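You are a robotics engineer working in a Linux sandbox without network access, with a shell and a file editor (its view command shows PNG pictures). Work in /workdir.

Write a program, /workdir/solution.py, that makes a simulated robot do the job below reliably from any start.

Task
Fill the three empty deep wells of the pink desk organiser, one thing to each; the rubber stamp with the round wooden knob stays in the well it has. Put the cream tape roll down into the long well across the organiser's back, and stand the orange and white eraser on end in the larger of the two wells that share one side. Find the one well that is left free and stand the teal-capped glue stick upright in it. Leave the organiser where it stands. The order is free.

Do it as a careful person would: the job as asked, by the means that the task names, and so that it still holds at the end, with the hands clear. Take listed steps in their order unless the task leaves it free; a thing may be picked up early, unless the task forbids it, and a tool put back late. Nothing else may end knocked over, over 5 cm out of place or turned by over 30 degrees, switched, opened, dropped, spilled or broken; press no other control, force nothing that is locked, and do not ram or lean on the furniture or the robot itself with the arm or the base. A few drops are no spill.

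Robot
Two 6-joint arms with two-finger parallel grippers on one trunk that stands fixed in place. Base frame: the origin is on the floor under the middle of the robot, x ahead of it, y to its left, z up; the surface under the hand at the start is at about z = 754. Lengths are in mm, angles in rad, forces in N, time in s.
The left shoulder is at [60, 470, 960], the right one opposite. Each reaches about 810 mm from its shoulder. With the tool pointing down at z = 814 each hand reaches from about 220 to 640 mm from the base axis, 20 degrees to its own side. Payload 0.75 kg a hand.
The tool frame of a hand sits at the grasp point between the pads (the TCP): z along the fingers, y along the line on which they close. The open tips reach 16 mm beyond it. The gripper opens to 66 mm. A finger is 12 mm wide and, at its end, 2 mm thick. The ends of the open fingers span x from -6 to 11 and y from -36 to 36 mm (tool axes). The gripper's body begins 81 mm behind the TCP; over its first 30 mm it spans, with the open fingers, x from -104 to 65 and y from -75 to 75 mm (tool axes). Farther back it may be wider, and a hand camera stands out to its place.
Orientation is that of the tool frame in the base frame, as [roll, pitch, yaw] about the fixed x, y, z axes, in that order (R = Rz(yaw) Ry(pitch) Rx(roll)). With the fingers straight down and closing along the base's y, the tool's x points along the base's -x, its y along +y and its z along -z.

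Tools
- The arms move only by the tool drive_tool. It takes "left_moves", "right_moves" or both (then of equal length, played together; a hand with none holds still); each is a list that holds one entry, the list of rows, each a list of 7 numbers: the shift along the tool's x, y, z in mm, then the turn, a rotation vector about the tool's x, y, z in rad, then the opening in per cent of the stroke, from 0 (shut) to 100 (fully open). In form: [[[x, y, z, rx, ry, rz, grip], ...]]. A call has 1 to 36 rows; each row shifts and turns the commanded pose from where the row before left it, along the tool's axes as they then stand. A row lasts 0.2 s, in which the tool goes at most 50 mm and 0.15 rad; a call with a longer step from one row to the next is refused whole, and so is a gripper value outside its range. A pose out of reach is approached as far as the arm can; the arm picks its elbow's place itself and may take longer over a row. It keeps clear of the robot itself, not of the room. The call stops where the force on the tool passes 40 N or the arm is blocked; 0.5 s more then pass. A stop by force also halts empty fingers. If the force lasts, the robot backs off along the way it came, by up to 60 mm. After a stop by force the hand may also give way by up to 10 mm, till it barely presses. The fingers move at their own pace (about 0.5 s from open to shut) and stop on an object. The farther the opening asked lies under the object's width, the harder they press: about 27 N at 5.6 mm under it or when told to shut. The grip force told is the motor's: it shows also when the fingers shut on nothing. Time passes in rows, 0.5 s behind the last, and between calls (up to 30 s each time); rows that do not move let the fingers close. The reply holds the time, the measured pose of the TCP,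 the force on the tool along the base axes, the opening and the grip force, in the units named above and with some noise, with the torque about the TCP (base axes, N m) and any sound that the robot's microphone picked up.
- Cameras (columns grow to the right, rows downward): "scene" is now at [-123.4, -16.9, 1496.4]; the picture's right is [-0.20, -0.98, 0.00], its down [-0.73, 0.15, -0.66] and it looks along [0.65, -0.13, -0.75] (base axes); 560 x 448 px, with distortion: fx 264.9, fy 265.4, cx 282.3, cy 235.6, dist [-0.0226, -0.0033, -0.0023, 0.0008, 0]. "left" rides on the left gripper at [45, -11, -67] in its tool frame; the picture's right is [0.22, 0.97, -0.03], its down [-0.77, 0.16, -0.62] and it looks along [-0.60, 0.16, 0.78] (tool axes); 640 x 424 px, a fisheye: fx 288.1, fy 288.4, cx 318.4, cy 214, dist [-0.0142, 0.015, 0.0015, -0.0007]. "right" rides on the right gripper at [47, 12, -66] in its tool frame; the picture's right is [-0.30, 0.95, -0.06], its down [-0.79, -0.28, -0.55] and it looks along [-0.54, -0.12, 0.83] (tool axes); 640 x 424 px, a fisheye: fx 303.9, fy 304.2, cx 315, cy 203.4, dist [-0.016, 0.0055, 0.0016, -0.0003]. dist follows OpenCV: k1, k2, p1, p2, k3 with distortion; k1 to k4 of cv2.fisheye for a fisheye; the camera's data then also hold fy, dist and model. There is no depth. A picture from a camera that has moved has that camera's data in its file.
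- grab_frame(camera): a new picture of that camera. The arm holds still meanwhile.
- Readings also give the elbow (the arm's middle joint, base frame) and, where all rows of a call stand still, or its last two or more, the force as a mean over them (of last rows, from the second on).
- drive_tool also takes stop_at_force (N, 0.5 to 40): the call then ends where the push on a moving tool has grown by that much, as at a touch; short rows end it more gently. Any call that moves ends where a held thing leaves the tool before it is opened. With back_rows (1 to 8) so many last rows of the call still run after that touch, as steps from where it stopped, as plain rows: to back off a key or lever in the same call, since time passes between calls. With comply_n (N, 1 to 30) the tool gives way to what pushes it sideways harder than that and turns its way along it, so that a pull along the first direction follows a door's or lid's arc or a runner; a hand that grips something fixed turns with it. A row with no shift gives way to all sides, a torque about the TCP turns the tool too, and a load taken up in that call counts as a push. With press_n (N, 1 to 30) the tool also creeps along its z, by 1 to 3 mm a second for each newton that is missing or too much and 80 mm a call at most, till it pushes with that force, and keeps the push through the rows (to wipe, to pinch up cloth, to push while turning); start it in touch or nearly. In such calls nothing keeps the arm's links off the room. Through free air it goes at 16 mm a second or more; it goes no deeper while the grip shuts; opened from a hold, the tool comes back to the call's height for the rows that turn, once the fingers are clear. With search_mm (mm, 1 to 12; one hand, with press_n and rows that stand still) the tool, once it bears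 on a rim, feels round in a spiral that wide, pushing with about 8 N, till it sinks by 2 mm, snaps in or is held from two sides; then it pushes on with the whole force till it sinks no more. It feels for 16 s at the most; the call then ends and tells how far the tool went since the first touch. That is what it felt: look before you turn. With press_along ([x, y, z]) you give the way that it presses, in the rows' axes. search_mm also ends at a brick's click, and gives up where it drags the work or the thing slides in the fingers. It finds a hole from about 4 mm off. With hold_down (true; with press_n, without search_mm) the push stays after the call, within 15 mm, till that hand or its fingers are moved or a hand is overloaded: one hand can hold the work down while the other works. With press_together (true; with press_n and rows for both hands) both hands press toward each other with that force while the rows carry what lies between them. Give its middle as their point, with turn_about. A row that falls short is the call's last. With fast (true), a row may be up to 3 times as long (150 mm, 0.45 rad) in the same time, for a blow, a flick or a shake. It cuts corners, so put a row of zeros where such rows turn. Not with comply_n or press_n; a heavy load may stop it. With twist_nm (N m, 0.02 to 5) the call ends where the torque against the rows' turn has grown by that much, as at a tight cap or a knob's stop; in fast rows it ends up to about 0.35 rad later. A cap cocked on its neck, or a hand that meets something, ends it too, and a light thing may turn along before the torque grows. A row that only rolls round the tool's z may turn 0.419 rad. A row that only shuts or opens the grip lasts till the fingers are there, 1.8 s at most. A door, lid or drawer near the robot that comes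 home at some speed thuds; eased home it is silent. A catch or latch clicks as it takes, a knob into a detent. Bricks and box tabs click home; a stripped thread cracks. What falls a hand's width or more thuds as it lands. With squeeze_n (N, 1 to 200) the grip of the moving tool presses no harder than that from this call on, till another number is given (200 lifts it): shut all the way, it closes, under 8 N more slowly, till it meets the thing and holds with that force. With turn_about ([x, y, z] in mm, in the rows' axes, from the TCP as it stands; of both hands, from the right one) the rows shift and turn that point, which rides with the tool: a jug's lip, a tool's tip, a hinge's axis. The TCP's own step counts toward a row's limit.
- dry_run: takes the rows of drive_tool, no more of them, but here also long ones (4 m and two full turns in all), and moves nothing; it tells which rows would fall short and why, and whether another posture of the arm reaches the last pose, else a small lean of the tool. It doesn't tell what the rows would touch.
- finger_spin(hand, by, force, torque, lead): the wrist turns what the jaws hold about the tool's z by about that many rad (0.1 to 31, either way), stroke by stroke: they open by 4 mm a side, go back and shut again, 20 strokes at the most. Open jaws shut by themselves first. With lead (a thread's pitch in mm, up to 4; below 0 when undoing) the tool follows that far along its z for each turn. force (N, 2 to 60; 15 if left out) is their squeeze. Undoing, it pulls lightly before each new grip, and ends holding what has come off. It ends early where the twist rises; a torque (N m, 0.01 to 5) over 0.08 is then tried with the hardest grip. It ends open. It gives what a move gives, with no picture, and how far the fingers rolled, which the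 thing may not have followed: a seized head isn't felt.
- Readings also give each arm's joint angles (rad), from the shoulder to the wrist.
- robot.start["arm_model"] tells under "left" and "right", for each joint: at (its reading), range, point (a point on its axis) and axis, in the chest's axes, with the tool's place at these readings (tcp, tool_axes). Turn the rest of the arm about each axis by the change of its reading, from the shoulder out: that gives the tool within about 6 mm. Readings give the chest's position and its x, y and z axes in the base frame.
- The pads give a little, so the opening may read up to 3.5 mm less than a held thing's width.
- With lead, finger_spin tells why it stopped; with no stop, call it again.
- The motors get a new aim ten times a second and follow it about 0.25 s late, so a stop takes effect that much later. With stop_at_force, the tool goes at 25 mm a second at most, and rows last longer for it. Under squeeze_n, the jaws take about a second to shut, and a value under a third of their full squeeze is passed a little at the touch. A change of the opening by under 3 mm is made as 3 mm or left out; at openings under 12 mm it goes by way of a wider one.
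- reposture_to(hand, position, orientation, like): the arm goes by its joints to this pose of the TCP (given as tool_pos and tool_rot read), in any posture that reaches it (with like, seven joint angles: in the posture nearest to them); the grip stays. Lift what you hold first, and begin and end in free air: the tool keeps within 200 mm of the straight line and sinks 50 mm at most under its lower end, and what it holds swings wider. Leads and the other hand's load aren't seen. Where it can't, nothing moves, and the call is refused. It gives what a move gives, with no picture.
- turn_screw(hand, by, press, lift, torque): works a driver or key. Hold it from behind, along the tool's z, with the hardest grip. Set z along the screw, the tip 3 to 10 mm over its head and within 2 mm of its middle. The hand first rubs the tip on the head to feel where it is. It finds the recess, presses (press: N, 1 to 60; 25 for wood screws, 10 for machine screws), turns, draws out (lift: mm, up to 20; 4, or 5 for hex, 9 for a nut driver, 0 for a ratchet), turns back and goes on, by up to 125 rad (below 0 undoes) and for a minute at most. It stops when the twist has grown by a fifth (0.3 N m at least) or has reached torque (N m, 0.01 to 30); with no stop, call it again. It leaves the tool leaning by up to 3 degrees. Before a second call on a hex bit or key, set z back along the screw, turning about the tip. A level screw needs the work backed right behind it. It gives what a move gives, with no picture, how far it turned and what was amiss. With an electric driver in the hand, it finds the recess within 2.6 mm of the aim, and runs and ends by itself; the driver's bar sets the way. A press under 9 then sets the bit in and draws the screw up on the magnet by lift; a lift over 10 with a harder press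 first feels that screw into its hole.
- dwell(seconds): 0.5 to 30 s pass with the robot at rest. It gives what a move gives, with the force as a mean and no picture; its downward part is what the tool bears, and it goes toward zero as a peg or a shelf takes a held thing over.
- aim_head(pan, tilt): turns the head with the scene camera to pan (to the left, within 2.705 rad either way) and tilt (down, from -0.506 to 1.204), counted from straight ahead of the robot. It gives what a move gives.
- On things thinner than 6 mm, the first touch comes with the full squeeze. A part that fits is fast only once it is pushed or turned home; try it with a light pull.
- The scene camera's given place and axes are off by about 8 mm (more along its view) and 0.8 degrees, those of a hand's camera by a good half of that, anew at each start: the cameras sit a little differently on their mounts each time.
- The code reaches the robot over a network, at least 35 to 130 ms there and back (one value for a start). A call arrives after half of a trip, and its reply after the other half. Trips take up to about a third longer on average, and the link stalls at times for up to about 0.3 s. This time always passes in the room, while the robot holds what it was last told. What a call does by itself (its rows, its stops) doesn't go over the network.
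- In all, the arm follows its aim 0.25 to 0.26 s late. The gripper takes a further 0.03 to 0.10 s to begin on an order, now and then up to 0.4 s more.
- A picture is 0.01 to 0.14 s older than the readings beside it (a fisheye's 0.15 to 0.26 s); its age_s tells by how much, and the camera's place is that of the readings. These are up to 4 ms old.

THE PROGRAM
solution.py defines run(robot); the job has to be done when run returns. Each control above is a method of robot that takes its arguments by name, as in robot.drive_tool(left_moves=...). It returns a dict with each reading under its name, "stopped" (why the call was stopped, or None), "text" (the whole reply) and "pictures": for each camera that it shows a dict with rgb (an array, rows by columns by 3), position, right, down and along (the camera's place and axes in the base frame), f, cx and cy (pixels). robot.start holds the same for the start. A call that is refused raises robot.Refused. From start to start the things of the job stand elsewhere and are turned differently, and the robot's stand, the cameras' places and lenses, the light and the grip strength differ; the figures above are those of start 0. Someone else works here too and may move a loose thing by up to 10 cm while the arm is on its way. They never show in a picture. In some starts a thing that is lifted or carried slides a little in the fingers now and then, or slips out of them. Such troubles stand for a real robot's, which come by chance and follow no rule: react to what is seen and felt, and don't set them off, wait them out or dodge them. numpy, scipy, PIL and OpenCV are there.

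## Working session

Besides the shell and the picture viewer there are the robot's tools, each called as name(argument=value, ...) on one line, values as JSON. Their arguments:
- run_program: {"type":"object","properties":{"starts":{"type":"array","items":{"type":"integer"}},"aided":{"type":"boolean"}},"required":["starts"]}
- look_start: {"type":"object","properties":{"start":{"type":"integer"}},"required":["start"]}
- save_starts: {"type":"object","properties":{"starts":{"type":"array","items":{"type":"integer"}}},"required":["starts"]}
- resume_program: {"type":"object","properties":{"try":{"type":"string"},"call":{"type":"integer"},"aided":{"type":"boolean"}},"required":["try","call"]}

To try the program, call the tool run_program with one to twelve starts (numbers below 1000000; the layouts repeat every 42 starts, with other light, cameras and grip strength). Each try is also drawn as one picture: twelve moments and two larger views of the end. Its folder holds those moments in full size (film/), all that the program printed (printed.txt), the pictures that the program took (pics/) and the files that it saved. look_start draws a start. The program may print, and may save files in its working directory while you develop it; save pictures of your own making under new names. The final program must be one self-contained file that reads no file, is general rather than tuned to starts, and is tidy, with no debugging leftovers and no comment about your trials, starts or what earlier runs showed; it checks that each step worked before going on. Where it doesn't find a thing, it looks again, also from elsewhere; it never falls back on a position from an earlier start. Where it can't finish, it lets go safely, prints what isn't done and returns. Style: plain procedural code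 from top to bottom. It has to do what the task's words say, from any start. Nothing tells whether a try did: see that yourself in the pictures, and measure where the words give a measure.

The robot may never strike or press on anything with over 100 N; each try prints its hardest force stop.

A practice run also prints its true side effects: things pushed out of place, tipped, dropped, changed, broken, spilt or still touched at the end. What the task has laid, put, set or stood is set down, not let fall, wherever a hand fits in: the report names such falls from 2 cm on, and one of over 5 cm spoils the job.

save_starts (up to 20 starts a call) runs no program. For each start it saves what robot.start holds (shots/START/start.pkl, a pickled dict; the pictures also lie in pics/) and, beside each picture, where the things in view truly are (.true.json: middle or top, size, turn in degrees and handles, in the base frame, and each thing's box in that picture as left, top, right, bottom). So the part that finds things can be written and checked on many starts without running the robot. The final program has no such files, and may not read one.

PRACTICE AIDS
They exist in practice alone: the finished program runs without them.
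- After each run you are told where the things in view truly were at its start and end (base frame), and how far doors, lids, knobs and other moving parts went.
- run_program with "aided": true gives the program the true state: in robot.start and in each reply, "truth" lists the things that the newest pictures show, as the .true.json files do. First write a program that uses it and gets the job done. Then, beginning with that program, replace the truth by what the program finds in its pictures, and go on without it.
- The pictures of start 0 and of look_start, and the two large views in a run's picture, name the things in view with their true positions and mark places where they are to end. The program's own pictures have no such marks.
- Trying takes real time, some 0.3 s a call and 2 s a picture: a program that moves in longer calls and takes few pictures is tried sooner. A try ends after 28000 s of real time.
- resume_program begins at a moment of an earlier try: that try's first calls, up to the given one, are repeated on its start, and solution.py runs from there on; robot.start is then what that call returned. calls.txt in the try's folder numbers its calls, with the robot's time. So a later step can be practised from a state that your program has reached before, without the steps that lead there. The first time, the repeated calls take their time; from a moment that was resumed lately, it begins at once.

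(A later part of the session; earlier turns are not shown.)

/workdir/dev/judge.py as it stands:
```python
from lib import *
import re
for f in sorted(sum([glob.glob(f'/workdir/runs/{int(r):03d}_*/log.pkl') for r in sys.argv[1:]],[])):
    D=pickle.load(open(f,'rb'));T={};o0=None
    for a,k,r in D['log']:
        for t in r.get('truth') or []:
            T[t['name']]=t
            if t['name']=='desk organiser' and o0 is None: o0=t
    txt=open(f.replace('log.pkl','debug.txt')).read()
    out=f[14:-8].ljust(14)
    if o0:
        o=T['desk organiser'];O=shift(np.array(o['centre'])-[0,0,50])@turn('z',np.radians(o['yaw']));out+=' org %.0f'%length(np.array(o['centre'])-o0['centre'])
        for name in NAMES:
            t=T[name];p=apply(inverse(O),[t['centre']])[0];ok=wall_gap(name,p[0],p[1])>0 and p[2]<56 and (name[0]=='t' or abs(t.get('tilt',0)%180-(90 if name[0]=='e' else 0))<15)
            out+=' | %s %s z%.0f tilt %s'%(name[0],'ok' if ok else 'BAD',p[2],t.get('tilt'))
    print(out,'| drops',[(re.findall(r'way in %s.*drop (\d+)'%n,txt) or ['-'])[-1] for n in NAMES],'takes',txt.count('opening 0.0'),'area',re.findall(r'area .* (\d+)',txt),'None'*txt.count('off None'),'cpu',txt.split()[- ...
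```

run_program(starts=[1005,1011,1003,232,234,38,40,239,240,241,242,243], aided=true)

```text
start 1005: the program ran to its end; ended at 468 s after 197 calls; force stops 0; side effects: none; picture: runs/024_start1005/film.png
truly, at the start (base frame, mm): tape roll middle [239.0, -11.0, 767.0], turned -105.0 degrees; glue stick middle [263.0, 165.0, 807.0], turned -36.0 degrees; pink organiser small well top [384.0, 151.0, 763.0], turned -107.0 degrees; eraser middle [278.0, -155.0, 765.0], turned -123.0 degrees; rubber stamp middle [370.0, 2.0, 802.0], turned -17.0 degrees; upper drawer of the pink organiser middle [381.0, 75.0, 815.0], slid to 0.0 (shut 0.0, open 72.0); desk organiser middle [413.0, 65.0, 809.0], turned -107.0 degrees; lower drawer of the pink organiser middle [381.0, 75.0, 776.0], slid to 0.0 (shut 0.0, open 72.0); printed sheet middle [608.0, -220.0, 760.0], its own corners [[453.0, -125.0, 759.0], [466.0, -334.0, 761.0], [762.0, -315.0, 768.0], [749.0, -107.0, 759.0]], 100% lying open
truly, at the end (base frame, mm): tape roll middle [476.0, 64.0, 788.0], turned -106.0 degrees; pink organiser long well top [459.0, 50.0, 763.0], turned -107.0 degrees; glue stick middle [383.0, 150.0, 811.0], turned 126.0 degrees; pink organiser small well top [384.0, 150.0, 763.0], turned -107.0 degrees; eraser middle [430.0, 137.0, 794.0], turned -29.0 degrees
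truly, parts that move: upper drawer of the pink organiser slides from 0 (shut) to 72 (open) mm: 0 at the start, 0 to 0 on the way, 0 at the end; lower drawer of the pink organiser slides from 0 (shut) to 72 (open) mm: 0 at the start, 0 to 0 on the way, 0 at the end
Setback: the tape roll has moved.

start 1011: the program ran to its end; ended at 410 s after 179 calls; force stops 0; side effects: none; picture: runs/024_start1011/film.png
truly, at the start (base frame, mm): tape roll middle [335.0, -47.0, 752.0], turned 19.0 degrees; glue stick middle [374.0, 73.0, 793.0], turned 126.0 degrees; pink organiser small well top [522.0, 191.0, 748.0], turned -66.0 degrees; eraser middle [455.0, -220.0, 750.0], turned 125.0 degrees; upper drawer of the pink organiser middle [570.0, 132.0, 801.0], slid to 0.0 (shut 0.0, open 72.0); rubber stamp middle [610.0, 70.0, 787.0], turned 24.0 degrees; lower drawer of the pink organiser middle [570.0, 132.0, 761.0], slid to 0.0 (shut 0.0, open 72.0); desk organiser middle [600.0, 146.0, 794.0], turned -66.0 degrees
truly, at the end (base frame, mm): tape roll middle [639.0, 181.0, 773.0], turned -46.0 degrees; pink organiser long well top [642.0, 166.0, 748.0], turned -65.0 degrees; glue stick middle [522.0, 187.0, 797.0], turned 149.0 degrees; pink organiser small well top [520.0, 190.0, 748.0], turned -65.0 degrees; eraser middle [564.0, 209.0, 779.0], turned 15.0 degrees
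truly, parts that move: upper drawer of the pink organiser slides from 0 (shut) to 72 (open) mm: 0 at the start, 0 to 0 on the way, 0 at the end; lower drawer of the pink organiser slides from 0 (shut) to 72 (open) mm: 0 at the start, 0 to 0 on the way, 0 at the end

start 1003: the program ran to its end; ended at 393 s after 162 calls; force stops 0; side effects: none; picture: runs/024_start1003/film.png
truly, at the start (base frame, mm): tape roll middle [393.0, 70.0, 760.0], turned -2.0 degrees; glue stick middle [408.0, 260.0, 800.0], turned -4.0 degrees; pink organiser small well top [466.0, 216.0, 756.0], turned -91.0 degrees; eraser middle [254.0, -129.0, 758.0], turned -103.0 degrees; rubber stamp middle [494.0, 69.0, 795.0], turned -1.0 degrees; upper drawer of the pink organiser middle [483.0, 143.0, 808.0], slid to 0.0 (shut 0.0, open 72.0); lower drawer of the pink organiser middle [483.0, 143.0, 768.0], slid to 0.0 (shut 0.0, open 72.0); desk organiser middle [517.0, 142.0, 802.0], turned -91.0 degrees
truly, at the end (base frame, mm): tape roll middle [573.0, 187.0, 781.0], turned 87.0 degrees; pink organiser long well top [565.0, 142.0, 756.0], turned -91.0 degrees; glue stick middle [465.0, 214.0, 804.0], turned -7.0 degrees; pink organiser small well top [466.0, 217.0, 756.0], turned -91.0 degrees; eraser middle [514.0, 210.0, 787.0], turned -14.0 degrees
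truly, parts that move: upper drawer of the pink organiser slides from 0 (shut) to 72 (open) mm: 0 at the start, 0 to 0 on the way, 0 at the end; lower drawer of the pink organiser slides from 0 (shut) to 72 (open) mm: 0 at the start, 0 to 0 on the way, 0 at the end

start 232: the program ran to its end; ended at 379 s after 158 calls; force stops 0; side effects: none; picture: runs/024_start232/film.png
truly, at the start (base frame, mm): tape roll middle [167.0, 748.0, 768.0], turned -176.0 degrees; glue stick middle [111.0, 812.0, 808.0], turned 82.0 degrees; pink organiser small well top [55.0, 937.0, 764.0], turned 9.0 degrees; eraser middle [429.0, 774.0, 765.0], turned 105.0 degrees; pink organiser square well top [48.0, 984.0, 764.0], turned 9.0 degrees; upper drawer of the pink organiser middle [125.0, 967.0, 816.0], slid to 0.0 (shut 0.0, open 72.0); lower drawer of the pink organiser middle [125.0, 967.0, 776.0], slid to 0.0 (shut 0.0, open 72.0); desk organiser middle [120.0, 1000.0, 810.0], turned 9.0 degrees; rubber stamp middle [195.0, 990.0, 803.0], turned 99.0 degrees
truly, at the end (base frame, mm): tape roll middle [71.0, 1036.0, 789.0], turned -173.0 degrees; pink organiser long well top [111.0, 1048.0, 764.0], turned 9.0 degrees; glue stick middle [56.0, 940.0, 812.0], turned 176.0 degrees; eraser middle [49.0, 985.0, 795.0], turned -94.0 degrees
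truly, parts that move: upper drawer of the pink organiser slides from 0 (shut) to 72 (open) mm: 0 at the start, 0 to 0 on the way, 0 at the end; lower drawer of the pink organiser slides from 0 (shut) to 72 (open) mm: 0 at the start, 0 to 0 on the way, 0 at the end
Setback: the tape roll has moved.

start 234: the program ran to its end; ended at 324 s after 146 calls; force stops 0; side effects: none; picture: runs/024_start234/film.png
truly, at the start (base frame, mm): tape roll middle [218.0, 711.0, 766.0], turned 92.0 degrees; glue stick middle [116.0, 796.0, 807.0], turned 132.0 degrees; pink organiser small well top [152.0, 877.0, 762.0], turned 3.0 degrees; eraser middle [351.0, 718.0, 764.0], turned -172.0 degrees; pink organiser square well top [149.0, 925.0, 762.0], turned 3.0 degrees
truly, at the end (base frame, mm): tape roll middle [233.0, 987.0, 787.0], turned -174.0 degrees; pink organiser long well top [219.0, 981.0, 762.0], turned 4.0 degrees; glue stick middle [153.0, 875.0, 811.0], turned -37.0 degrees; pink organiser small well top [152.0, 876.0, 762.0], turned 4.0 degrees; eraser middle [151.0, 922.0, 793.0], turned 87.0 degrees
truly, parts that move: upper drawer of the pink organiser slides from 0 (shut) to 72 (open) mm: 0 at the start, 0 to 0 on the way, 0 at the end; lower drawer of the pink organiser slides from 0 (shut) to 72 (open) mm: 0 at the start, 0 to 0 on the way, 0 at the end

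start 38: the program ran to its end; ended at 447 s after 175 calls; force stops 0; side effects: none; picture: runs/024_start38/film.png
truly, at the start (base frame, mm): tape roll middle [370.0, 65.0, 757.0], turned 41.0 degrees; glue stick middle [253.0, 132.0, 797.0], turned -31.0 degrees; pink organiser small well top [512.0, 147.0, 753.0], turned -113.0 degrees; eraser middle [237.0, -13.0, 755.0], turned 119.0 degrees; rubber stamp middle [481.0, 0.0, 792.0], turned -23.0 degrees; upper drawer of the pink organiser middle [500.0, 72.0, 805.0], slid to 0.0 (shut 0.0, open 72.0); desk organiser middle [531.0, 58.0, 799.0], turned -113.0 degrees; lower drawer of the pink organiser middle [500.0, 72.0, 765.0], slid to 0.0 (shut 0.0, open 72.0)
truly, at the end (base frame, mm): tape roll middle [557.0, -27.0, 778.0], turned 72.0 degrees; pink organiser long well top [574.0, 39.0, 753.0], turned -114.0 degrees; glue stick middle [513.0, 146.0, 801.0], turned 178.0 degrees; pink organiser small well top [512.0, 147.0, 753.0], turned -114.0 degrees; eraser middle [561.0, 131.0, 784.0], turned -25.0 degrees
truly, parts that move: upper drawer of the pink organiser slides from 0 (shut) to 72 (open) mm: 0 at the start, 0 to 0 on the way, 0 at the end; lower drawer of the pink organiser slides from 0 (shut) to 72 (open) mm: 0 at the start, 0 to 0 on the way, 0 at the end

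start 40: the program ran to its end; ended at 352 s after 149 calls; force stops 0; side effects: none; picture: runs/024_start40/film.png
truly, at the start (base frame, mm): tape roll middle [308.0, -14.0, 751.0], turned 2.0 degrees; glue stick middle [329.0, 153.0, 791.0], turned -160.0 degrees; pink organiser small well top [461.0, 188.0, 747.0], turned -101.0 degrees; eraser middle [288.0, -177.0, 748.0], turned 84.0 degrees; upper drawer of the pink organiser middle [465.0, 112.0, 799.0], slid to 0.0 (shut 0.0, open 72.0); desk organiser middle [498.0, 105.0, 793.0], turned -101.0 degrees; lower drawer of the pink organiser middle [465.0, 112.0, 759.0], slid to 0.0 (shut 0.0, open 72.0); rubber stamp middle [462.0, 38.0, 786.0], turned -11.0 degrees
truly, at the end (base frame, mm): tape roll middle [544.0, 86.0, 770.0], turned -96.0 degrees; pink organiser long well top [546.0, 96.0, 747.0], turned -101.0 degrees; glue stick middle [461.0, 187.0, 795.0], turned -168.0 degrees; pink organiser small well top [462.0, 187.0, 747.0], turned -101.0 degrees; eraser middle [510.0, 180.0, 778.0], turned 161.0 degrees
truly, parts that move: upper drawer of the pink organiser slides from 0 (shut) to 72 (open) mm: 0 at the start, 0 to 0 on the way, 0 at the end; lower drawer of the pink organiser slides from 0 (shut) to 72 (open) mm: 0 at the start, 0 to 0 on the way, 0 at the end

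start 239: the program ran to its end; ended at 371 s after 148 calls; force stops 0; side effects: none; picture: runs/024_start239/film.png
truly, at the start (base frame, mm): tape roll middle [282.0, 97.0, 753.0], turned -20.0 degrees; glue stick middle [304.0, 177.0, 793.0], turned -25.0 degrees; pink organiser small well top [507.0, 142.0, 749.0], turned -100.0 degrees; eraser middle [365.0, -181.0, 751.0], turned 102.0 degrees; upper drawer of the pink organiser middle [513.0, 66.0, 801.0], slid to 0.0 (shut 0.0, open 72.0); rubber stamp middle [512.0, -8.0, 788.0], turned -10.0 degrees; lower drawer of the pink organiser middle [513.0, 66.0, 761.0], slid to 0.0 (shut 0.0, open 72.0); desk organiser middle [546.0, 60.0, 795.0], turned -100.0 degrees
truly, at the end (base frame, mm): tape roll middle [597.0, 53.0, 774.0], turned 68.0 degrees; pink organiser long well top [594.0, 50.0, 749.0], turned -100.0 degrees; glue stick middle [508.0, 142.0, 797.0], turned -71.0 degrees; pink organiser small well top [507.0, 140.0, 749.0], turned -100.0 degrees; eraser middle [560.0, 141.0, 780.0], turned 157.0 degrees; pink organiser square well top [554.0, 131.0, 749.0], turned -100.0 degrees
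truly, parts that move: upper drawer of the pink organiser slides from 0 (shut) to 72 (open) mm: 0 at the start, 0 to 0 on the way, 0 at the end; lower drawer of the pink organiser slides from 0 (shut) to 72 (open) mm: 0 at the start, 0 to 0 on the way, 0 at the end

start 240: the program ran to its end; ended at 406 s after 169 calls; force stops 0; side effects: none; picture: runs/024_start240/film.png
truly, at the start (base frame, mm): tape roll middle [348.0, -112.0, 751.0], turned -81.0 degrees; glue stick middle [240.0, 31.0, 791.0], turned 127.0 degrees; pink organiser small well top [386.0, 96.0, 747.0], turned -70.0 degrees; eraser middle [327.0, -187.0, 749.0], turned 69.0 degrees; upper drawer of the pink organiser middle [429.0, 33.0, 799.0], slid to 0.0 (shut 0.0, open 72.0); rubber stamp middle [464.0, -32.0, 786.0], turned 20.0 degrees; desk organiser middle [460.0, 44.0, 793.0], turned -70.0 degrees; lower drawer of the pink organiser middle [429.0, 33.0, 759.0], slid to 0.0 (shut 0.0, open 72.0); printed sheet middle [510.0, -266.0, 743.0], its own corners [[356.0, -169.0, 743.0], [367.0, -379.0, 745.0], [664.0, -361.0, 751.0], [652.0, -153.0, 743.0]], 100% lying open
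truly, at the end (base frame, mm): tape roll middle [500.0, 76.0, 772.0], turned 82.0 degrees; pink organiser long well top [506.0, 61.0, 747.0], turned -70.0 degrees; glue stick middle [387.0, 96.0, 795.0], turned 148.0 degrees; pink organiser small well top [387.0, 96.0, 747.0], turned -70.0 degrees; eraser middle [432.0, 110.0, 778.0], turned -171.0 degrees
truly, parts that move: upper drawer of the pink organiser slides from 0 (shut) to 72 (open) mm: 0 at the start, 0 to 0 on the way, 0 at the end; lower drawer of the pink organiser slides from 0 (shut) to 72 (open) mm: 0 at the start, 0 to 0 on the way, 0 at the end

start 241: the program ran to its end; ended at 419 s after 170 calls; force stops 0; side effects: none; picture: runs/024_start241/film.png
truly, at the start (base frame, mm): tape roll middle [349.0, -79.0, 750.0], turned 131.0 degrees; glue stick middle [266.0, 104.0, 790.0], turned 171.0 degrees; pink organiser small well top [508.0, 95.0, 746.0], turned -113.0 degrees; eraser middle [435.0, -137.0, 748.0], turned -66.0 degrees; rubber stamp middle [479.0, -52.0, 785.0], turned -23.0 degrees; upper drawer of the pink organiser middle [497.0, 20.0, 798.0], slid to 0.0 (shut 0.0, open 72.0); desk organiser middle [527.0, 7.0, 792.0], turned -113.0 degrees; lower drawer of the pink organiser middle [497.0, 20.0, 758.0], slid to 0.0 (shut 0.0, open 72.0)
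truly, at the end (base frame, mm): tape roll middle [568.0, -28.0, 771.0], turned -129.0 degrees; glue stick middle [508.0, 95.0, 794.0], turned 11.0 degrees; pink organiser small well top [507.0, 94.0, 746.0], turned -113.0 degrees; eraser middle [557.0, 80.0, 777.0], turned 148.0 degrees; pink organiser square well top [551.0, 76.0, 746.0], turned -113.0 degrees
truly, parts that move: upper drawer of the pink organiser slides from 0 (shut) to 72 (open) mm: 0 at the start, 0 to 0 on the way, 0 at the end; lower drawer of the pink organiser slides from 0 (shut) to 72 (open) mm: 0 at the start, 0 to 0 on the way, 0 at the end

start 242: the program ran to its end; ended at 421 s after 174 calls; force stops 0; side effects: none; picture: runs/024_start242/film.png
truly, at the start (base frame, mm): tape roll middle [313.0, 11.0, 765.0], turned -96.0 degrees; glue stick middle [245.0, 255.0, 806.0], turned -107.0 degrees; pink organiser small well top [452.0, 247.0, 761.0], turned -85.0 degrees; eraser middle [401.0, 60.0, 763.0], turned 119.0 degrees; rubber stamp middle [495.0, 104.0, 800.0], turned 5.0 degrees; upper drawer of the pink organiser middle [477.0, 175.0, 814.0], slid to 0.0 (shut 0.0, open 72.0); lower drawer of the pink organiser middle [477.0, 175.0, 774.0], slid to 0.0 (shut 0.0, open 72.0); desk organiser middle [511.0, 178.0, 807.0], turned -85.0 degrees
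truly, at the end (base frame, mm): tape roll middle [547.0, 224.0, 786.0], turned -86.0 degrees; pink organiser long well top [558.0, 183.0, 761.0], turned -85.0 degrees; glue stick middle [451.0, 247.0, 810.0], turned 99.0 degrees; pink organiser small well top [452.0, 247.0, 761.0], turned -85.0 degrees; eraser middle [498.0, 252.0, 792.0], turned -10.0 degrees; upper drawer of the pink organiser middle [477.0, 175.0, 814.0], slid to 0.0 (shut 0.0, open 72.0)
truly, parts that move: upper drawer of the pink organiser slides from 0 (shut) to 72 (open) mm: 0 at the start, 0 to 0 on the way, 0 at the end; lower drawer of the pink organiser slides from 0 (shut) to 72 (open) mm: 0 at the start, 0 to 0 on the way, 0 at the end

start 243: the program ran to its end; ended at 425 s after 184 calls; force stops 0; side effects: none; picture: runs/024_start243/film.png
truly, at the start (base frame, mm): tape roll middle [358.0, -72.0, 748.0], turned -145.0 degrees; glue stick middle [348.0, 192.0, 789.0], turned -128.0 degrees; pink organiser small well top [450.0, 34.0, 744.0], turned -91.0 degrees; eraser middle [269.0, -100.0, 746.0], turned -93.0 degrees; upper drawer of the pink organiser middle [467.0, -40.0, 796.0], slid to 0.0 (shut 0.0, open 72.0); rubber stamp middle [477.0, -113.0, 783.0], turned -1.0 degrees; lower drawer of the pink organiser middle [467.0, -40.0, 757.0], slid to 0.0 (shut 0.0, open 72.0); desk organiser middle [501.0, -41.0, 790.0], turned -91.0 degrees
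truly, at the end (base frame, mm): tape roll middle [551.0, -66.0, 769.0], turned -110.0 degrees; pink organiser long well top [550.0, -39.0, 744.0], turned -90.0 degrees; glue stick middle [449.0, 34.0, 793.0], turned -150.0 degrees; pink organiser small well top [450.0, 35.0, 744.0], turned -90.0 degrees; eraser middle [500.0, 28.0, 775.0], turned -4.0 degrees
truly, parts that move: upper drawer of the pink organiser slides from 0 (shut) to 72 (open) mm: 0 at the start, 0 to 0 on the way, 0 at the end; lower drawer of the pink organiser slides from 0 (shut) to 72 (open) mm: 0 at the start, 0 to 0 on the way, 0 at the end
Setback: the tape roll slid in the fingers.
```

```bash
cd /workdir/dev && export OMP_NUM_THREADS=1 && python judge.py 24; grep -i divider ../runs/024_start23[24]/debug.txt; grep -c "HELD BACK" ../runs/024_*/debug.txt | grep -v ":0"; python rel2.py 13 14 15 16 17 18 19 20 23 24 | awk '$8>=15' | cut -c1-140
```

```text
024_start1003  org 1 | g ok z52 tilt 0 | t ok z29 tilt 90 | e ok z35 tilt 90 | drops ['16', '24', '2'] takes 5 area ['474', '330', '135']  cpu 40.5
024_start1005  org 1 | g ok z52 tilt 0 | t ok z29 tilt 90 | e ok z35 tilt 90 | drops ['4', '25', '3'] takes 6 area ['484', '283', '123']  cpu 39.6
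024_start1011  org 1 | g ok z53 tilt 0 | t ok z29 tilt 90 | e ok z35 tilt 90 | drops ['6', '34', '6'] takes 5 area ['476', '366', '124']  cpu 33.3
024_start232   org 2 | g ok z52 tilt 0 | t ok z29 tilt 90 | e ok z35 tilt 90 | drops ['5', '21', '2'] takes 5 area ['479', '377', '154']  cpu 42.1
024_start234   org 1 | g ok z53 tilt 0 | t ok z29 tilt 90 | e ok z35 tilt 90 | drops ['4', '18', '2'] takes 5 area ['489', '562', '135']  cpu 25.3
024_start239   org 2 | g ok z52 tilt 0 | t ok z29 tilt 57 | e ok z35 tilt 90 | drops ['16', '46', '24'] takes 4 area ['480', '575', '153']  cpu 33.8
024_start240   org 1 | g ok z52 tilt 0 | t ok z29 tilt 90 | e ok z35 tilt 90 | drops ['6', '28', '3'] takes 5 area ['495', '492', '143']  cpu 42.1
024_start241   org 1 | g ok z52 tilt 0 | t ok z29 tilt 90 | e ok z35 tilt 90 | drops ['19', '33', '18'] takes 5 area ['471', '487', '146']  cpu 38.4
024_start242   org 1 | g ok z53 tilt 0 | t ok z29 tilt 90 | e ok z35 tilt 90 | drops ['11', '20', '12'] takes 5 area ['476', '591', '143']  cpu 41.4
024_start243   org 2 | g ok z53 tilt 0 | t ok z29 tilt 90 | e ok z35 tilt 90 | drops ['1', '28', '12'] takes 5 area ['477', '524', '129']  cpu 46.0
024_start38    org 1 | g ok z52 tilt 0 | t ok z29 tilt 90 | e ok z35 tilt 90 | drops ['18', '41', '27'] takes 5 area ['515', '308', '121']  cpu 42.5
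024_start40    org 1 | g ok z52 tilt 0 | t ok z27 tilt 45 | e ok z35 tilt 90 | drops ['4', '42', '2'] takes 4 area ['503', '862', '154']  cpu 35.1
../runs/024_start232/debug.txt:[8] NO DIVIDER
../runs/024_start232/debug.txt:[27] NO DIVIDER
../runs/024_start232/debug.txt:[31] divider [-167.9  -62.7] -2.5
../runs/024_start232/debug.txt:[35] divider [-167.9  -62.7] -2.5
../runs/024_start234/debug.txt:[8] divider [-197.9  -53. ] -5.0
../runs/024_start234/debug.txt:[26] divider [-183.   -64.6] -2.5
../runs/024_start234/debug.txt:[30] divider [-198.1  -48.7] -5.5
013_start2    l w 12 lean 30 drop 25 gaps 17.5 19.0 tilt to near -0.2 true 90 end 90 moved -0.4
013_start69   r w 22 lean 50 drop 41 gaps 15.5 17.0 tilt to near -0.4 true 93 end 111 moved -8.2
014_start10   l w 12 lean 35 drop 33 gaps 14.5 23.5 tilt to near -0.6 true 90 end 90 moved -1.1
014_start11   l w 12 lean 20 drop 15 gaps 21.0 21.0 tilt to near -0.1 true 91 end 90 moved 0.0
014_start13   l w 12 lean 25 drop 16 gaps 19.5 22.0 tilt to near -0.5 true 91 end 90 moved -1.8
014_start15   l w 12 lean 35 drop 25 gaps 19.0 22.0 tilt to near -0.3 true 91 end 90 moved -4.3
014_start16   l w 12 lean 14 drop 19 gaps 16.5 19.5 tilt to near -0.4 true 90 end 90 moved -1.0
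014_start19   l w 12 lean 30 drop 25 gaps 16.5 19.0 tilt to near  0.1 true 89 end 90 moved -2.8
014_start9    l w 12 lean 31 drop 19 gaps 20.5 21.5 tilt to near  0.1 true 90 end 113 moved 8.0
015_start31   l w 12 lean 25 drop 15 gaps 13.0 20.5 tilt to near  0.3 true 90 end 90 moved 0.1
015_start32   l w 12 lean 10 drop 17 gaps 19.5 22.0 tilt to near  0.0 true 90 end 90 moved 3.2
016_start107  r w 12 lean 35 drop 26 gaps  5.5 15.5 tilt to near  0.0 true 90 end 90 moved -2.6
016_start111  r w 12 lean 45 drop 36 gaps 18.5 19.5 tilt to near -0.0 true 90 end 90 moved -1.4
016_start113  l w 12 lean 25 drop 27 gaps  9.5 14.0 tilt to near  0.5 true 90 end 90 moved -3.6
016_start38   l w 12 lean 21 drop 29 gaps 10.0 12.5 tilt to near  0.8 true 90 end 112 moved 7.9
016_start41   l w 12 lean 35 drop 21 gaps 10.5 22.5 tilt to near -0.1 true 89 end 90 moved 1.7
016_start51   l w 12 lean 30 drop 16 gaps 20.5 21.5 tilt to near  0.1 true 90 end 90 moved -0.4
016_start96   l w 12 lean 30 drop 19 gaps 18.0 18.5 tilt to near -0.2 true 90 end 90 moved -0.7
017_start10   l w 12 lean 36 drop 23 gaps  7.5 14.5 tilt to near  0.2 true 91 end 90 moved -0.4
017_start203  l w 12 lean 20 drop 15 gaps 17.5 18.0 tilt to near -0.1 true 90 end 90 moved 1.3
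017_start206  l w 12 lean 30 drop 24 gaps  9.5 16.5 tilt to near  0.1 true 90 end 90 moved 0.3
017_start209  l w 12 lean 35 drop 24 gaps 10.0 22.5 tilt to near  0.1 true 90 end 90 moved 1.2
017_start210  l w 12 lean 20 drop 16 gaps 18.0 18.0 tilt to near  0.0 true 90 end 90 moved 0.3
017_start38   l w 12 lean 25 drop 24 gaps  7.0 12.5 tilt to near  0.1 true 90 end 90 moved 0.1
018_start212  l w 12 lean 25 drop 15 gaps 16.0 19.5 tilt to near -0.2 true 91 end 90 moved 0.9
018_start219  l w 12 lean 30 drop 16 gaps 19.5 22.5 tilt to near  0.3 true 91 end 90 moved -2.0
018_start220  r w 22 lean 36 drop 46 gaps  0.0  0.0 tilt to near -17.2 true 1 end 90 moved 26.2
018_start222  l w 12 lean 30 drop 21 gaps 17.5 19.5 tilt to near  0.1 true 91 end 90 moved -1.9
019_start225  l w 12 lean 30 drop 18 gaps 19.5 22.0 tilt to near -0.1 true 91 end 90 moved -1.0
020_start220  l w 12 lean 30 drop 21 gaps  7.5 17.5 tilt to near  0.1 true 90 end 90 moved 0.1
020_start229  l w 12 lean 25 drop 17 gaps 15.0 20.5 tilt to near  0.0 true 90 end 90 moved -1.4
020_start232  l w 22 lean 50 drop 39 gaps 17.5 18.0 tilt to near -0.1 true 89 end 90 moved 2.8
020_start233  r w 12 lean 35 drop 22 gaps  7.0 18.5 tilt to near -0.2 true 90 end 90 moved 0.2
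020_start237  r w 12 lean 45 drop 32 gaps 16.5 21.5 tilt to near  0.1 true 89 end 90 moved 2.5
020_start238  l w 12 lean 20 drop 16 gaps 17.5 19.0 tilt to near -0.1 true 90 end 90 moved -0.1Traceback (most recent call last):
  File "/workdir/dev/rel2.py", line 11, in <module>
    O=[cc for k,cc in D['cells'] if k>n][0]['organiser']
      ~~~~~~~~~~~~~~~~~~~~~~~~~~~~~~~~~~^^^
IndexError: list index out of range
```

run_program(starts=[2020,2021,2022,2023,2024,2025,2026,2027,2028,2029,2030,2031], aided=true)

```text
start 2020: the program ran to its end; ended at 422 s after 172 calls; force stops 0; side effects: none; picture: runs/025_start2020/film.png
truly, at the start (base frame, mm): tape roll middle [361.0, 162.0, 761.0], turned -106.0 degrees; glue stick middle [423.0, 140.0, 801.0], turned -147.0 degrees; pink organiser small well top [474.0, 197.0, 757.0], turned -84.0 degrees; eraser middle [296.0, -10.0, 759.0], turned -174.0 degrees; upper drawer of the pink organiser middle [501.0, 126.0, 809.0], slid to 0.0 (shut 0.0, open 72.0); rubber stamp middle [520.0, 54.0, 796.0], turned 6.0 degrees; lower drawer of the pink organiser middle [501.0, 126.0, 770.0], slid to 0.0 (shut 0.0, open 72.0); desk organiser middle [534.0, 129.0, 803.0], turned -84.0 degrees
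truly, at the end (base frame, mm): tape roll middle [587.0, 161.0, 782.0], turned -88.0 degrees; pink organiser long well top [579.0, 136.0, 757.0], turned -83.0 degrees; glue stick middle [473.0, 197.0, 805.0], turned 31.0 degrees; pink organiser small well top [471.0, 197.0, 757.0], turned -83.0 degrees; eraser middle [519.0, 202.0, 788.0], turned -6.0 degrees
truly, parts that move: upper drawer of the pink organiser slides from 0 (shut) to 72 (open) mm: 0 at the start, 0 to 0 on the way, 0 at the end; lower drawer of the pink organiser slides from 0 (shut) to 72 (open) mm: 0 at the start, 0 to 0 on the way, 0 at the end

start 2021: the program ran to its end; ended at 469 s after 195 calls; force stops 0; side effects: none; picture: runs/025_start2021/film.png
truly, at the start (base frame, mm): tape roll middle [379.0, 10.0, 762.0], turned -131.0 degrees; glue stick middle [273.0, 142.0, 803.0], turned 79.0 degrees; pink organiser small well top [453.0, 91.0, 758.0], turned -89.0 degrees; eraser middle [311.0, -190.0, 760.0], turned 94.0 degrees; upper drawer of the pink organiser middle [473.0, 18.0, 810.0], slid to 0.0 (shut 0.0, open 72.0); desk organiser middle [507.0, 18.0, 804.0], turned -89.0 degrees; lower drawer of the pink organiser middle [473.0, 18.0, 771.0], slid to 0.0 (shut 0.0, open 72.0); rubber stamp middle [486.0, -55.0, 797.0], turned 1.0 degrees
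truly, at the end (base frame, mm): tape roll middle [553.0, 35.0, 783.0], turned -125.0 degrees; pink organiser long well top [554.0, 20.0, 758.0], turned -88.0 degrees; glue stick middle [450.0, 91.0, 807.0], turned 78.0 degrees; pink organiser small well top [451.0, 90.0, 758.0], turned -88.0 degrees; eraser middle [500.0, 93.0, 789.0], turned 170.0 degrees
truly, parts that move: upper drawer of the pink organiser slides from 0 (shut) to 72 (open) mm: 0 at the start, 0 to 0 on the way, 0 at the end; lower drawer of the pink organiser slides from 0 (shut) to 72 (open) mm: 0 at the start, 0 to 0 on the way, 0 at the end
Setback: the tape roll has moved.
Setback: the tape roll slid in the fingers.

start 2022: the program ran to its end; ended at 402 s after 164 calls; force stops 0; side effects: none; picture: runs/025_start2022/film.png
truly, at the start (base frame, mm): tape roll middle [273.0, -115.0, 751.0], turned 86.0 degrees; glue stick middle [250.0, 206.0, 791.0], turned 90.0 degrees; pink organiser small well top [390.0, 61.0, 747.0], turned -83.0 degrees; eraser middle [382.0, -200.0, 749.0], turned 118.0 degrees; upper drawer of the pink organiser middle [418.0, -10.0, 799.0], slid to 0.0 (shut 0.0, open 72.0); rubber stamp middle [438.0, -81.0, 786.0], turned 7.0 degrees; desk organiser middle [451.0, -6.0, 793.0], turned -83.0 degrees; lower drawer of the pink organiser middle [418.0, -10.0, 759.0], slid to 0.0 (shut 0.0, open 72.0); printed sheet middle [578.0, -297.0, 744.0], its own corners [[425.0, -199.0, 743.0], [435.0, -409.0, 745.0], [731.0, -394.0, 752.0], [722.0, -185.0, 743.0]], 100% lying open
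truly, at the end (base frame, mm): tape roll middle [508.0, -19.0, 772.0], turned -73.0 degrees; pink organiser long well top [499.0, 0.0, 747.0], turned -83.0 degrees; glue stick middle [385.0, 59.0, 795.0], turned 75.0 degrees; pink organiser small well top [390.0, 61.0, 747.0], turned -83.0 degrees; eraser middle [438.0, 66.0, 778.0], turned 1.0 degrees
truly, parts that move: upper drawer of the pink organiser slides from 0 (shut) to 72 (open) mm: 0 at the start, 0 to 0 on the way, 0 at the end; lower drawer of the pink organiser slides from 0 (shut) to 72 (open) mm: 0 at the start, 0 to 0 on the way, 0 at the end

start 2023: the program ran to its end; ended at 417 s after 172 calls; force stops 0; side effects: none; picture: runs/025_start2023/film.png
truly, at the start (base frame, mm): tape roll middle [462.0, 17.0, 754.0], turned 113.0 degrees; glue stick middle [364.0, 172.0, 794.0], turned -162.0 degrees; pink organiser small well top [514.0, 131.0, 750.0], turned -66.0 degrees; eraser middle [349.0, -139.0, 751.0], turned 128.0 degrees; upper drawer of the pink organiser middle [561.0, 72.0, 802.0], slid to 0.0 (shut 0.0, open 72.0); desk organiser middle [591.0, 85.0, 796.0], turned -66.0 degrees; lower drawer of the pink organiser middle [561.0, 72.0, 762.0], slid to 0.0 (shut 0.0, open 72.0); rubber stamp middle [601.0, 10.0, 789.0], turned 24.0 degrees
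truly, at the end (base frame, mm): tape roll middle [625.0, 125.0, 775.0], turned -57.0 degrees; pink organiser long well top [633.0, 105.0, 750.0], turned -66.0 degrees; glue stick middle [512.0, 127.0, 798.0], turned -148.0 degrees; pink organiser small well top [511.0, 130.0, 750.0], turned -66.0 degrees; eraser middle [554.0, 149.0, 781.0], turned -166.0 degrees
truly, parts that move: upper drawer of the pink organiser slides from 0 (shut) to 72 (open) mm: 0 at the start, 0 to 0 on the way, 0 at the end; lower drawer of the pink organiser slides from 0 (shut) to 72 (open) mm: 0 at the start, 0 to 0 on the way, 0 at the end

start 2024: the program ran to its end; ended at 398 s after 171 calls; force stops 0; side effects: none; picture: runs/025_start2024/film.png
truly, at the start (base frame, mm): tape roll middle [271.0, 117.0, 765.0], turned 53.0 degrees; glue stick middle [319.0, 47.0, 805.0], turned 61.0 degrees; pink organiser small well top [395.0, 94.0, 761.0], turned -79.0 degrees; eraser middle [265.0, -85.0, 762.0], turned 90.0 degrees; upper drawer of the pink organiser middle [427.0, 26.0, 813.0], slid to 0.0 (shut 0.0, open 72.0); rubber stamp middle [453.0, -44.0, 800.0], turned 11.0 degrees; desk organiser middle [460.0, 32.0, 807.0], turned -79.0 degrees; lower drawer of the pink organiser middle [427.0, 26.0, 773.0], slid to 0.0 (shut 0.0, open 72.0)
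truly, at the end (base frame, mm): tape roll middle [512.0, 56.0, 786.0], turned -68.0 degrees; pink organiser long well top [508.0, 41.0, 761.0], turned -79.0 degrees; glue stick middle [395.0, 97.0, 809.0], turned 63.0 degrees; pink organiser small well top [396.0, 94.0, 761.0], turned -79.0 degrees; eraser middle [443.0, 102.0, 792.0], turned 179.0 degrees
truly, parts that move: upper drawer of the pink organiser slides from 0 (shut) to 72 (open) mm: 0 at the start, 0 to 0 on the way, 0 at the end; lower drawer of the pink organiser slides from 0 (shut) to 72 (open) mm: 0 at the start, 0 to 0 on the way, 0 at the end
Setback: the tape roll slid in the fingers.

start 2025: the program ran to its end; ended at 454 s after 195 calls; force stops 0; side effects: none; picture: runs/025_start2025/film.png
truly, at the start (base frame, mm): tape roll middle [507.0, 26.0, 760.0], turned -54.0 degrees; glue stick middle [526.0, 195.0, 801.0], turned 1.0 degrees; pink organiser small well top [593.0, 192.0, 756.0], turned -63.0 degrees; eraser middle [557.0, -225.0, 758.0], turned -113.0 degrees
truly, at the end (base frame, mm): tape roll middle [685.0, 217.0, 782.0], turned 51.0 degrees; pink organiser long well top [714.0, 174.0, 756.0], turned -62.0 degrees; glue stick middle [592.0, 190.0, 805.0], turned -18.0 degrees; pink organiser small well top [591.0, 192.0, 756.0], turned -62.0 degrees; eraser middle [636.0, 207.0, 787.0], turned -165.0 degrees; pink organiser square well top [633.0, 215.0, 756.0], turned -62.0 degrees
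truly, parts that move: upper drawer of the pink organiser slides from 0 (shut) to 72 (open) mm: 0 at the start, 0 to 0 on the way, 0 at the end; lower drawer of the pink organiser slides from 0 (shut) to 72 (open) mm: 0 at the start, 0 to 0 on the way, 0 at the end
Setback: the tape roll is not where it was.
Setback: the eraser has moved.

start 2026: the program ran to its end; ended at 422 s after 173 calls; force stops 0; side effects: none; picture: runs/025_start2026/film.png
truly, at the start (base frame, mm): tape roll middle [335.0, -92.0, 754.0], turned -3.0 degrees; glue stick middle [274.0, -20.0, 794.0], turned -97.0 degrees; pink organiser small well top [494.0, 30.0, 750.0], turned -83.0 degrees; eraser middle [349.0, -314.0, 751.0], turned 38.0 degrees; upper drawer of the pink organiser middle [522.0, -41.0, 802.0], slid to 0.0 (shut 0.0, open 72.0); lower drawer of the pink organiser middle [522.0, -41.0, 762.0], slid to 0.0 (shut 0.0, open 72.0); desk organiser middle [556.0, -36.0, 796.0], turned -83.0 degrees; rubber stamp middle [543.0, -112.0, 789.0], turned 7.0 degrees
truly, at the end (base frame, mm): tape roll middle [611.0, -90.0, 775.0], turned 126.0 degrees; glue stick middle [495.0, 35.0, 798.0], turned 46.0 degrees; pink organiser small well top [494.0, 34.0, 750.0], turned -84.0 degrees; eraser middle [546.0, 31.0, 781.0], turned -173.0 degrees; pink organiser square well top [541.0, 39.0, 750.0], turned -84.0 degrees
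truly, parts that move: upper drawer of the pink organiser slides from 0 (shut) to 72 (open) mm: 0 at the start, 0 to 0 on the way, 0 at the end; lower drawer of the pink organiser slides from 0 (shut) to 72 (open) mm: 0 at the start, 0 to 0 on the way, 0 at the end

start 2027: the program ran to its end; ended at 382 s after 167 calls; force stops 0; side effects: none; picture: runs/025_start2027/film.png
truly, at the start (base frame, mm): tape roll middle [313.0, -34.0, 751.0], turned 14.0 degrees; glue stick middle [387.0, 32.0, 792.0], turned -87.0 degrees; pink organiser small well top [466.0, 80.0, 747.0], turned -74.0 degrees; eraser middle [414.0, -67.0, 749.0], turned -20.0 degrees; upper drawer of the pink organiser middle [504.0, 14.0, 800.0], slid to 0.0 (shut 0.0, open 72.0); lower drawer of the pink organiser middle [504.0, 14.0, 760.0], slid to 0.0 (shut 0.0, open 72.0); desk organiser middle [536.0, 23.0, 793.0], turned -74.0 degrees; rubber stamp middle [535.0, -53.0, 786.0], turned 16.0 degrees
truly, at the end (base frame, mm): tape roll middle [567.0, 108.0, 772.0], turned -84.0 degrees; pink organiser long well top [581.0, 38.0, 747.0], turned -74.0 degrees; glue stick middle [464.0, 78.0, 796.0], turned -79.0 degrees; pink organiser small well top [464.0, 80.0, 747.0], turned -74.0 degrees; eraser middle [510.0, 92.0, 778.0], turned -1.0 degrees
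truly, parts that move: upper drawer of the pink organiser slides from 0 (shut) to 72 (open) mm: 0 at the start, 0 to 0 on the way, 0 at the end; lower drawer of the pink organiser slides from 0 (shut) to 72 (open) mm: 0 at the start, 0 to 0 on the way, 0 at the end

start 2028: the program ran to its end; ended at 394 s after 167 calls; force stops 0; side effects: none; picture: runs/025_start2028/film.png
truly, at the start (base frame, mm): tape roll middle [279.0, -37.0, 751.0], turned 23.0 degrees; glue stick middle [284.0, 77.0, 791.0], turned -107.0 degrees; pink organiser small well top [568.0, 136.0, 747.0], turned -104.0 degrees; eraser middle [287.0, -167.0, 749.0], turned -167.0 degrees; rubber stamp middle [563.0, -14.0, 786.0], turned -14.0 degrees; upper drawer of the pink organiser middle [569.0, 60.0, 799.0], slid to 0.0 (shut 0.0, open 72.0); lower drawer of the pink organiser middle [569.0, 60.0, 760.0], slid to 0.0 (shut 0.0, open 72.0); desk organiser middle [601.0, 52.0, 793.0], turned -104.0 degrees; printed sheet middle [647.0, -253.0, 744.0], its own corners [[486.0, -168.0, 743.0], [513.0, -376.0, 745.0], [807.0, -337.0, 752.0], [781.0, -130.0, 743.0]], 100% lying open
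truly, at the end (base frame, mm): tape roll middle [649.0, 105.0, 772.0], turned 78.0 degrees; pink organiser long well top [648.0, 42.0, 747.0], turned -104.0 degrees; glue stick middle [569.0, 136.0, 795.0], turned -122.0 degrees; pink organiser small well top [569.0, 138.0, 747.0], turned -104.0 degrees; eraser middle [614.0, 127.0, 778.0], turned -30.0 degrees
truly, parts that move: upper drawer of the pink organiser slides from 0 (shut) to 72 (open) mm: 0 at the start, 0 to 0 on the way, 0 at the end; lower drawer of the pink organiser slides from 0 (shut) to 72 (open) mm: 0 at the start, 0 to 0 on the way, 0 at the end

start 2029: the program ran to its end; ended at 410 s after 178 calls; force stops 0; side effects: none; picture: runs/025_start2029/film.png
truly, at the start (base frame, mm): tape roll middle [422.0, -14.0, 753.0], turned 16.0 degrees; glue stick middle [307.0, 112.0, 794.0], turned -101.0 degrees; pink organiser small well top [488.0, 65.0, 749.0], turned -84.0 degrees; eraser middle [397.0, -161.0, 751.0], turned -10.0 degrees; upper drawer of the pink organiser middle [515.0, -5.0, 802.0], slid to 0.0 (shut 0.0, open 72.0); rubber stamp middle [534.0, -77.0, 788.0], turned 6.0 degrees; lower drawer of the pink organiser middle [515.0, -5.0, 762.0], slid to 0.0 (shut 0.0, open 72.0); desk organiser middle [548.0, -2.0, 795.0], turned -84.0 degrees
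truly, at the end (base frame, mm): tape roll middle [591.0, 62.0, 774.0], turned -63.0 degrees; pink organiser long well top [596.0, 5.0, 749.0], turned -84.0 degrees; glue stick middle [486.0, 67.0, 798.0], turned -107.0 degrees; pink organiser small well top [488.0, 67.0, 749.0], turned -84.0 degrees; eraser middle [537.0, 68.0, 780.0], turned 171.0 degrees
truly, parts that move: upper drawer of the pink organiser slides from 0 (shut) to 72 (open) mm: 0 at the start, 0 to 0 on the way, 0 at the end; lower drawer of the pink organiser slides from 0 (shut) to 72 (open) mm: 0 at the start, 0 to 0 on the way, 0 at the end
Setback: the eraser has moved.

start 2030: the program ran to its end; ended at 1276 s after 600 calls; force stops 0; side effects: none; picture: runs/025_start2030/film.png
truly, at the start (base frame, mm): tape roll middle [430.0, 211.0, 766.0], turned 142.0 degrees; glue stick middle [346.0, 265.0, 806.0], turned -28.0 degrees; pink organiser small well top [425.0, 404.0, 762.0], turned -59.0 degrees; eraser middle [479.0, -24.0, 764.0], turned 95.0 degrees; upper drawer of the pink organiser middle [480.0, 351.0, 814.0], slid to 0.0 (shut 0.0, open 72.0); desk organiser middle [508.0, 368.0, 808.0], turned -59.0 degrees; lower drawer of the pink organiser middle [480.0, 351.0, 775.0], slid to 0.0 (shut 0.0, open 72.0)
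truly, at the end (base frame, mm): tape roll middle [522.0, 425.0, 787.0], turned 114.0 degrees; pink organiser long well top [549.0, 393.0, 762.0], turned -59.0 degrees; glue stick middle [429.0, 404.0, 810.0], turned 118.0 degrees; pink organiser small well top [425.0, 404.0, 762.0], turned -59.0 degrees; eraser middle [464.0, 431.0, 793.0], turned 17.0 degrees; pink organiser square well top [466.0, 429.0, 762.0], turned -59.0 degrees; upper drawer of the pink organiser middle [480.0, 351.0, 814.0], slid to 0.0 (shut 0.0, open 72.0); desk organiser middle [508.0, 368.0, 808.0], turned -59.0 degrees; lower drawer of the pink organiser middle [480.0, 351.0, 775.0], slid to 0.0 (shut 0.0, open 72.0); rubber stamp middle [527.0, 295.0, 801.0], turned 31.0 degrees
truly, parts that move: upper drawer of the pink organiser slides from 0 (shut) to 72 (open) mm: 0 at the start, 0 to 0 on the way, 0 at the end; lower drawer of the pink organiser slides from 0 (shut) to 72 (open) mm: 0 at the start, 0 to 0 on the way, 0 at the end
Setback: the eraser has moved.
Setback: the right hand is held back.
Setback: the right hand is held back.
Setback: the right hand is held back.
Setback: the right hand is held back.
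Setback: the right hand is held back.
Setback: the right hand is held back.
Setback: the right hand is held back.
Setback: the right hand is held back.
Setback: the right hand is held back.
Setback: the right hand is held back.
Setback: the right hand is held back.
Setback: the right hand is held back.
Setback: the right hand is held back.
Setback: the right hand is held back.
Setback: the right hand is held back.
Setback: the right hand is held back.
Setback: the right hand is held back.
Setback: the right hand is held back.
Setback: the right hand is held back.
Setback: the right hand is held back.
Setback: the right hand is held back.
Setback: the right hand is held back.
Setback: the right hand is held back.
Setback: the right hand is held back.
Setback: the right hand is held back.
Setback: the right hand is held back.
Setback: the right hand is held back.
Setback: the right hand is held back.
Setback: the right hand is held back.

start 2031: the program ran to its end; ended at 404 s after 174 calls; force stops 0; side effects: none; picture: runs/025_start2031/film.png
truly, at the start (base frame, mm): tape roll middle [307.0, -15.0, 759.0], turned -173.0 degrees; glue stick middle [385.0, 238.0, 799.0], turned -137.0 degrees; pink organiser small well top [484.0, 31.0, 755.0], turned -85.0 degrees; eraser middle [382.0, -214.0, 757.0], turned 72.0 degrees; upper drawer of the pink organiser middle [509.0, -40.0, 807.0], slid to 0.0 (shut 0.0, open 72.0); rubber stamp middle [527.0, -112.0, 794.0], turned 5.0 degrees; lower drawer of the pink organiser middle [509.0, -40.0, 768.0], slid to 0.0 (shut 0.0, open 72.0); desk organiser middle [542.0, -37.0, 801.0], turned -85.0 degrees; printed sheet middle [612.0, -296.0, 752.0], its own corners [[468.0, -185.0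, 751.0], [459.0, -395.0, 753.0], [756.0, -406.0, 760.0], [764.0, -197.0, 751.0]], 100% lying open
truly, at the end (base frame, mm): tape roll middle [581.0, 3.0, 780.0], turned 69.0 degrees; pink organiser long well top [589.0, -29.0, 755.0], turned -86.0 degrees; glue stick middle [482.0, 38.0, 803.0], turned -171.0 degrees; pink organiser small well top [484.0, 37.0, 755.0], turned -86.0 degrees; eraser middle [538.0, 33.0, 786.0], turned -8.0 degrees; pink organiser square well top [531.0, 40.0, 755.0], turned -86.0 degrees
truly, parts that move: upper drawer of the pink organiser slides from 0 (shut) to 72 (open) mm: 0 at the start, 0 to 0 on the way, 0 at the end; lower drawer of the pink organiser slides from 0 (shut) to 72 (open) mm: 0 at the start, 0 to 0 on the way, 0 at the end
```

```bash
cd /workdir/dev && export OMP_NUM_THREADS=1 && python judge.py 25; grep -c "HELD BACK" ../runs/025_*/debug.txt | grep -v ":0"; for d in ../runs/025_*; do grep -i divider $d/debug.txt | tail -1; done | tr '\n' ' '
```

```text
025_start2020  org 3 | g ok z52 tilt 0 | t ok z29 tilt 90 | e ok z35 tilt 90 | drops ['4', '29', '2'] takes 6 area ['495', '425', '130']  cpu 39.8
025_start2021  org 1 | g ok z53 tilt 0 | t ok z29 tilt 90 | e ok z35 tilt 90 | drops ['6', '29', '6'] takes 5 area ['498', '767', '155']  cpu 53.0
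025_start2022  org 0 | g ok z52 tilt 0 | t ok z29 tilt 90 | e ok z35 tilt 90 | drops ['0', '32', '4'] takes 5 area ['479', '446', '131']  cpu 39.1
025_start2023  org 2 | g ok z52 tilt 0 | t ok z29 tilt 90 | e ok z35 tilt 90 | drops ['7', '32', '9'] takes 5 area ['506', '926', '145']  cpu 34.4
025_start2024  org 1 | g ok z52 tilt 0 | t ok z29 tilt 90 | e ok z35 tilt 90 | drops ['3', '23', '2'] takes 5 area ['477', '423', '160']  cpu 45.4
025_start2025  org 2 | g ok z53 tilt 0 | t ok z30 tilt 116 | e ok z35 tilt 90 | drops ['12', '42', '14'] takes 5 area ['499', '504', '144']  cpu 34.3
025_start2026  org 3 | g ok z52 tilt 0 | t ok z29 tilt 90 | e ok z35 tilt 90 | drops ['14', '42', '20'] takes 5 area ['498', '454', '146']  cpu 36.9
025_start2027  org 1 | g ok z53 tilt 0 | t ok z29 tilt 90 | e ok z35 tilt 90 | drops ['9', '36', '7'] takes 5 area ['468', '549', '140'] None cpu 35.7
025_start2028  org 2 | g ok z52 tilt 0 | t ok z29 tilt 90 | e ok z35 tilt 90 | drops ['11', '57', '21'] takes 4 area ['477', '115', '136']  cpu 31.3
025_start2029  org 1 | g ok z53 tilt 0 | t ok z29 tilt 90 | e ok z35 tilt 90 | drops ['8', '40', '11'] takes 5 area ['469', '487', '151']  cpu 43.0
025_start2030  org 0 | g ok z52 tilt 0 | t ok z29 tilt 90 | e ok z35 tilt 90 | drops ['18', '18', '6'] takes 5 area ['489', '393', '127']  cpu 91.3
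025_start2031  org 4 | g ok z52 tilt 0 | t ok z29 tilt 90 | e ok z35 tilt 90 | drops ['12', '42', '18'] takes 5 area ['476', '471', '127']  cpu 33.6
../runs/025_start2025/debug.txt:1
../runs/025_start2030/debug.txt:29
[25] divider [-192.5  -49.4] -7.0 [24] divider [-276.4  -44.8] 1.5 [24] divider [-276.6    6.2] -7.5 [24] divider [-297.6   38.9] -18.0 [25] divider [-254.7   73.2] -15.5 [25] divider [-218.2 -195.4] 15.5 [24] divider [-338.7  -22.6] -5.5 [24] divider [-274.1   52.4] -17.0 [24] divider [-204.2 -213.1] 19.0 [24] divider [-267.8   -0.8] -2.5 [24] divider [-132.9 -102.2] 11.0 [24] divider [-321.9  -11.8] -10.0 
```

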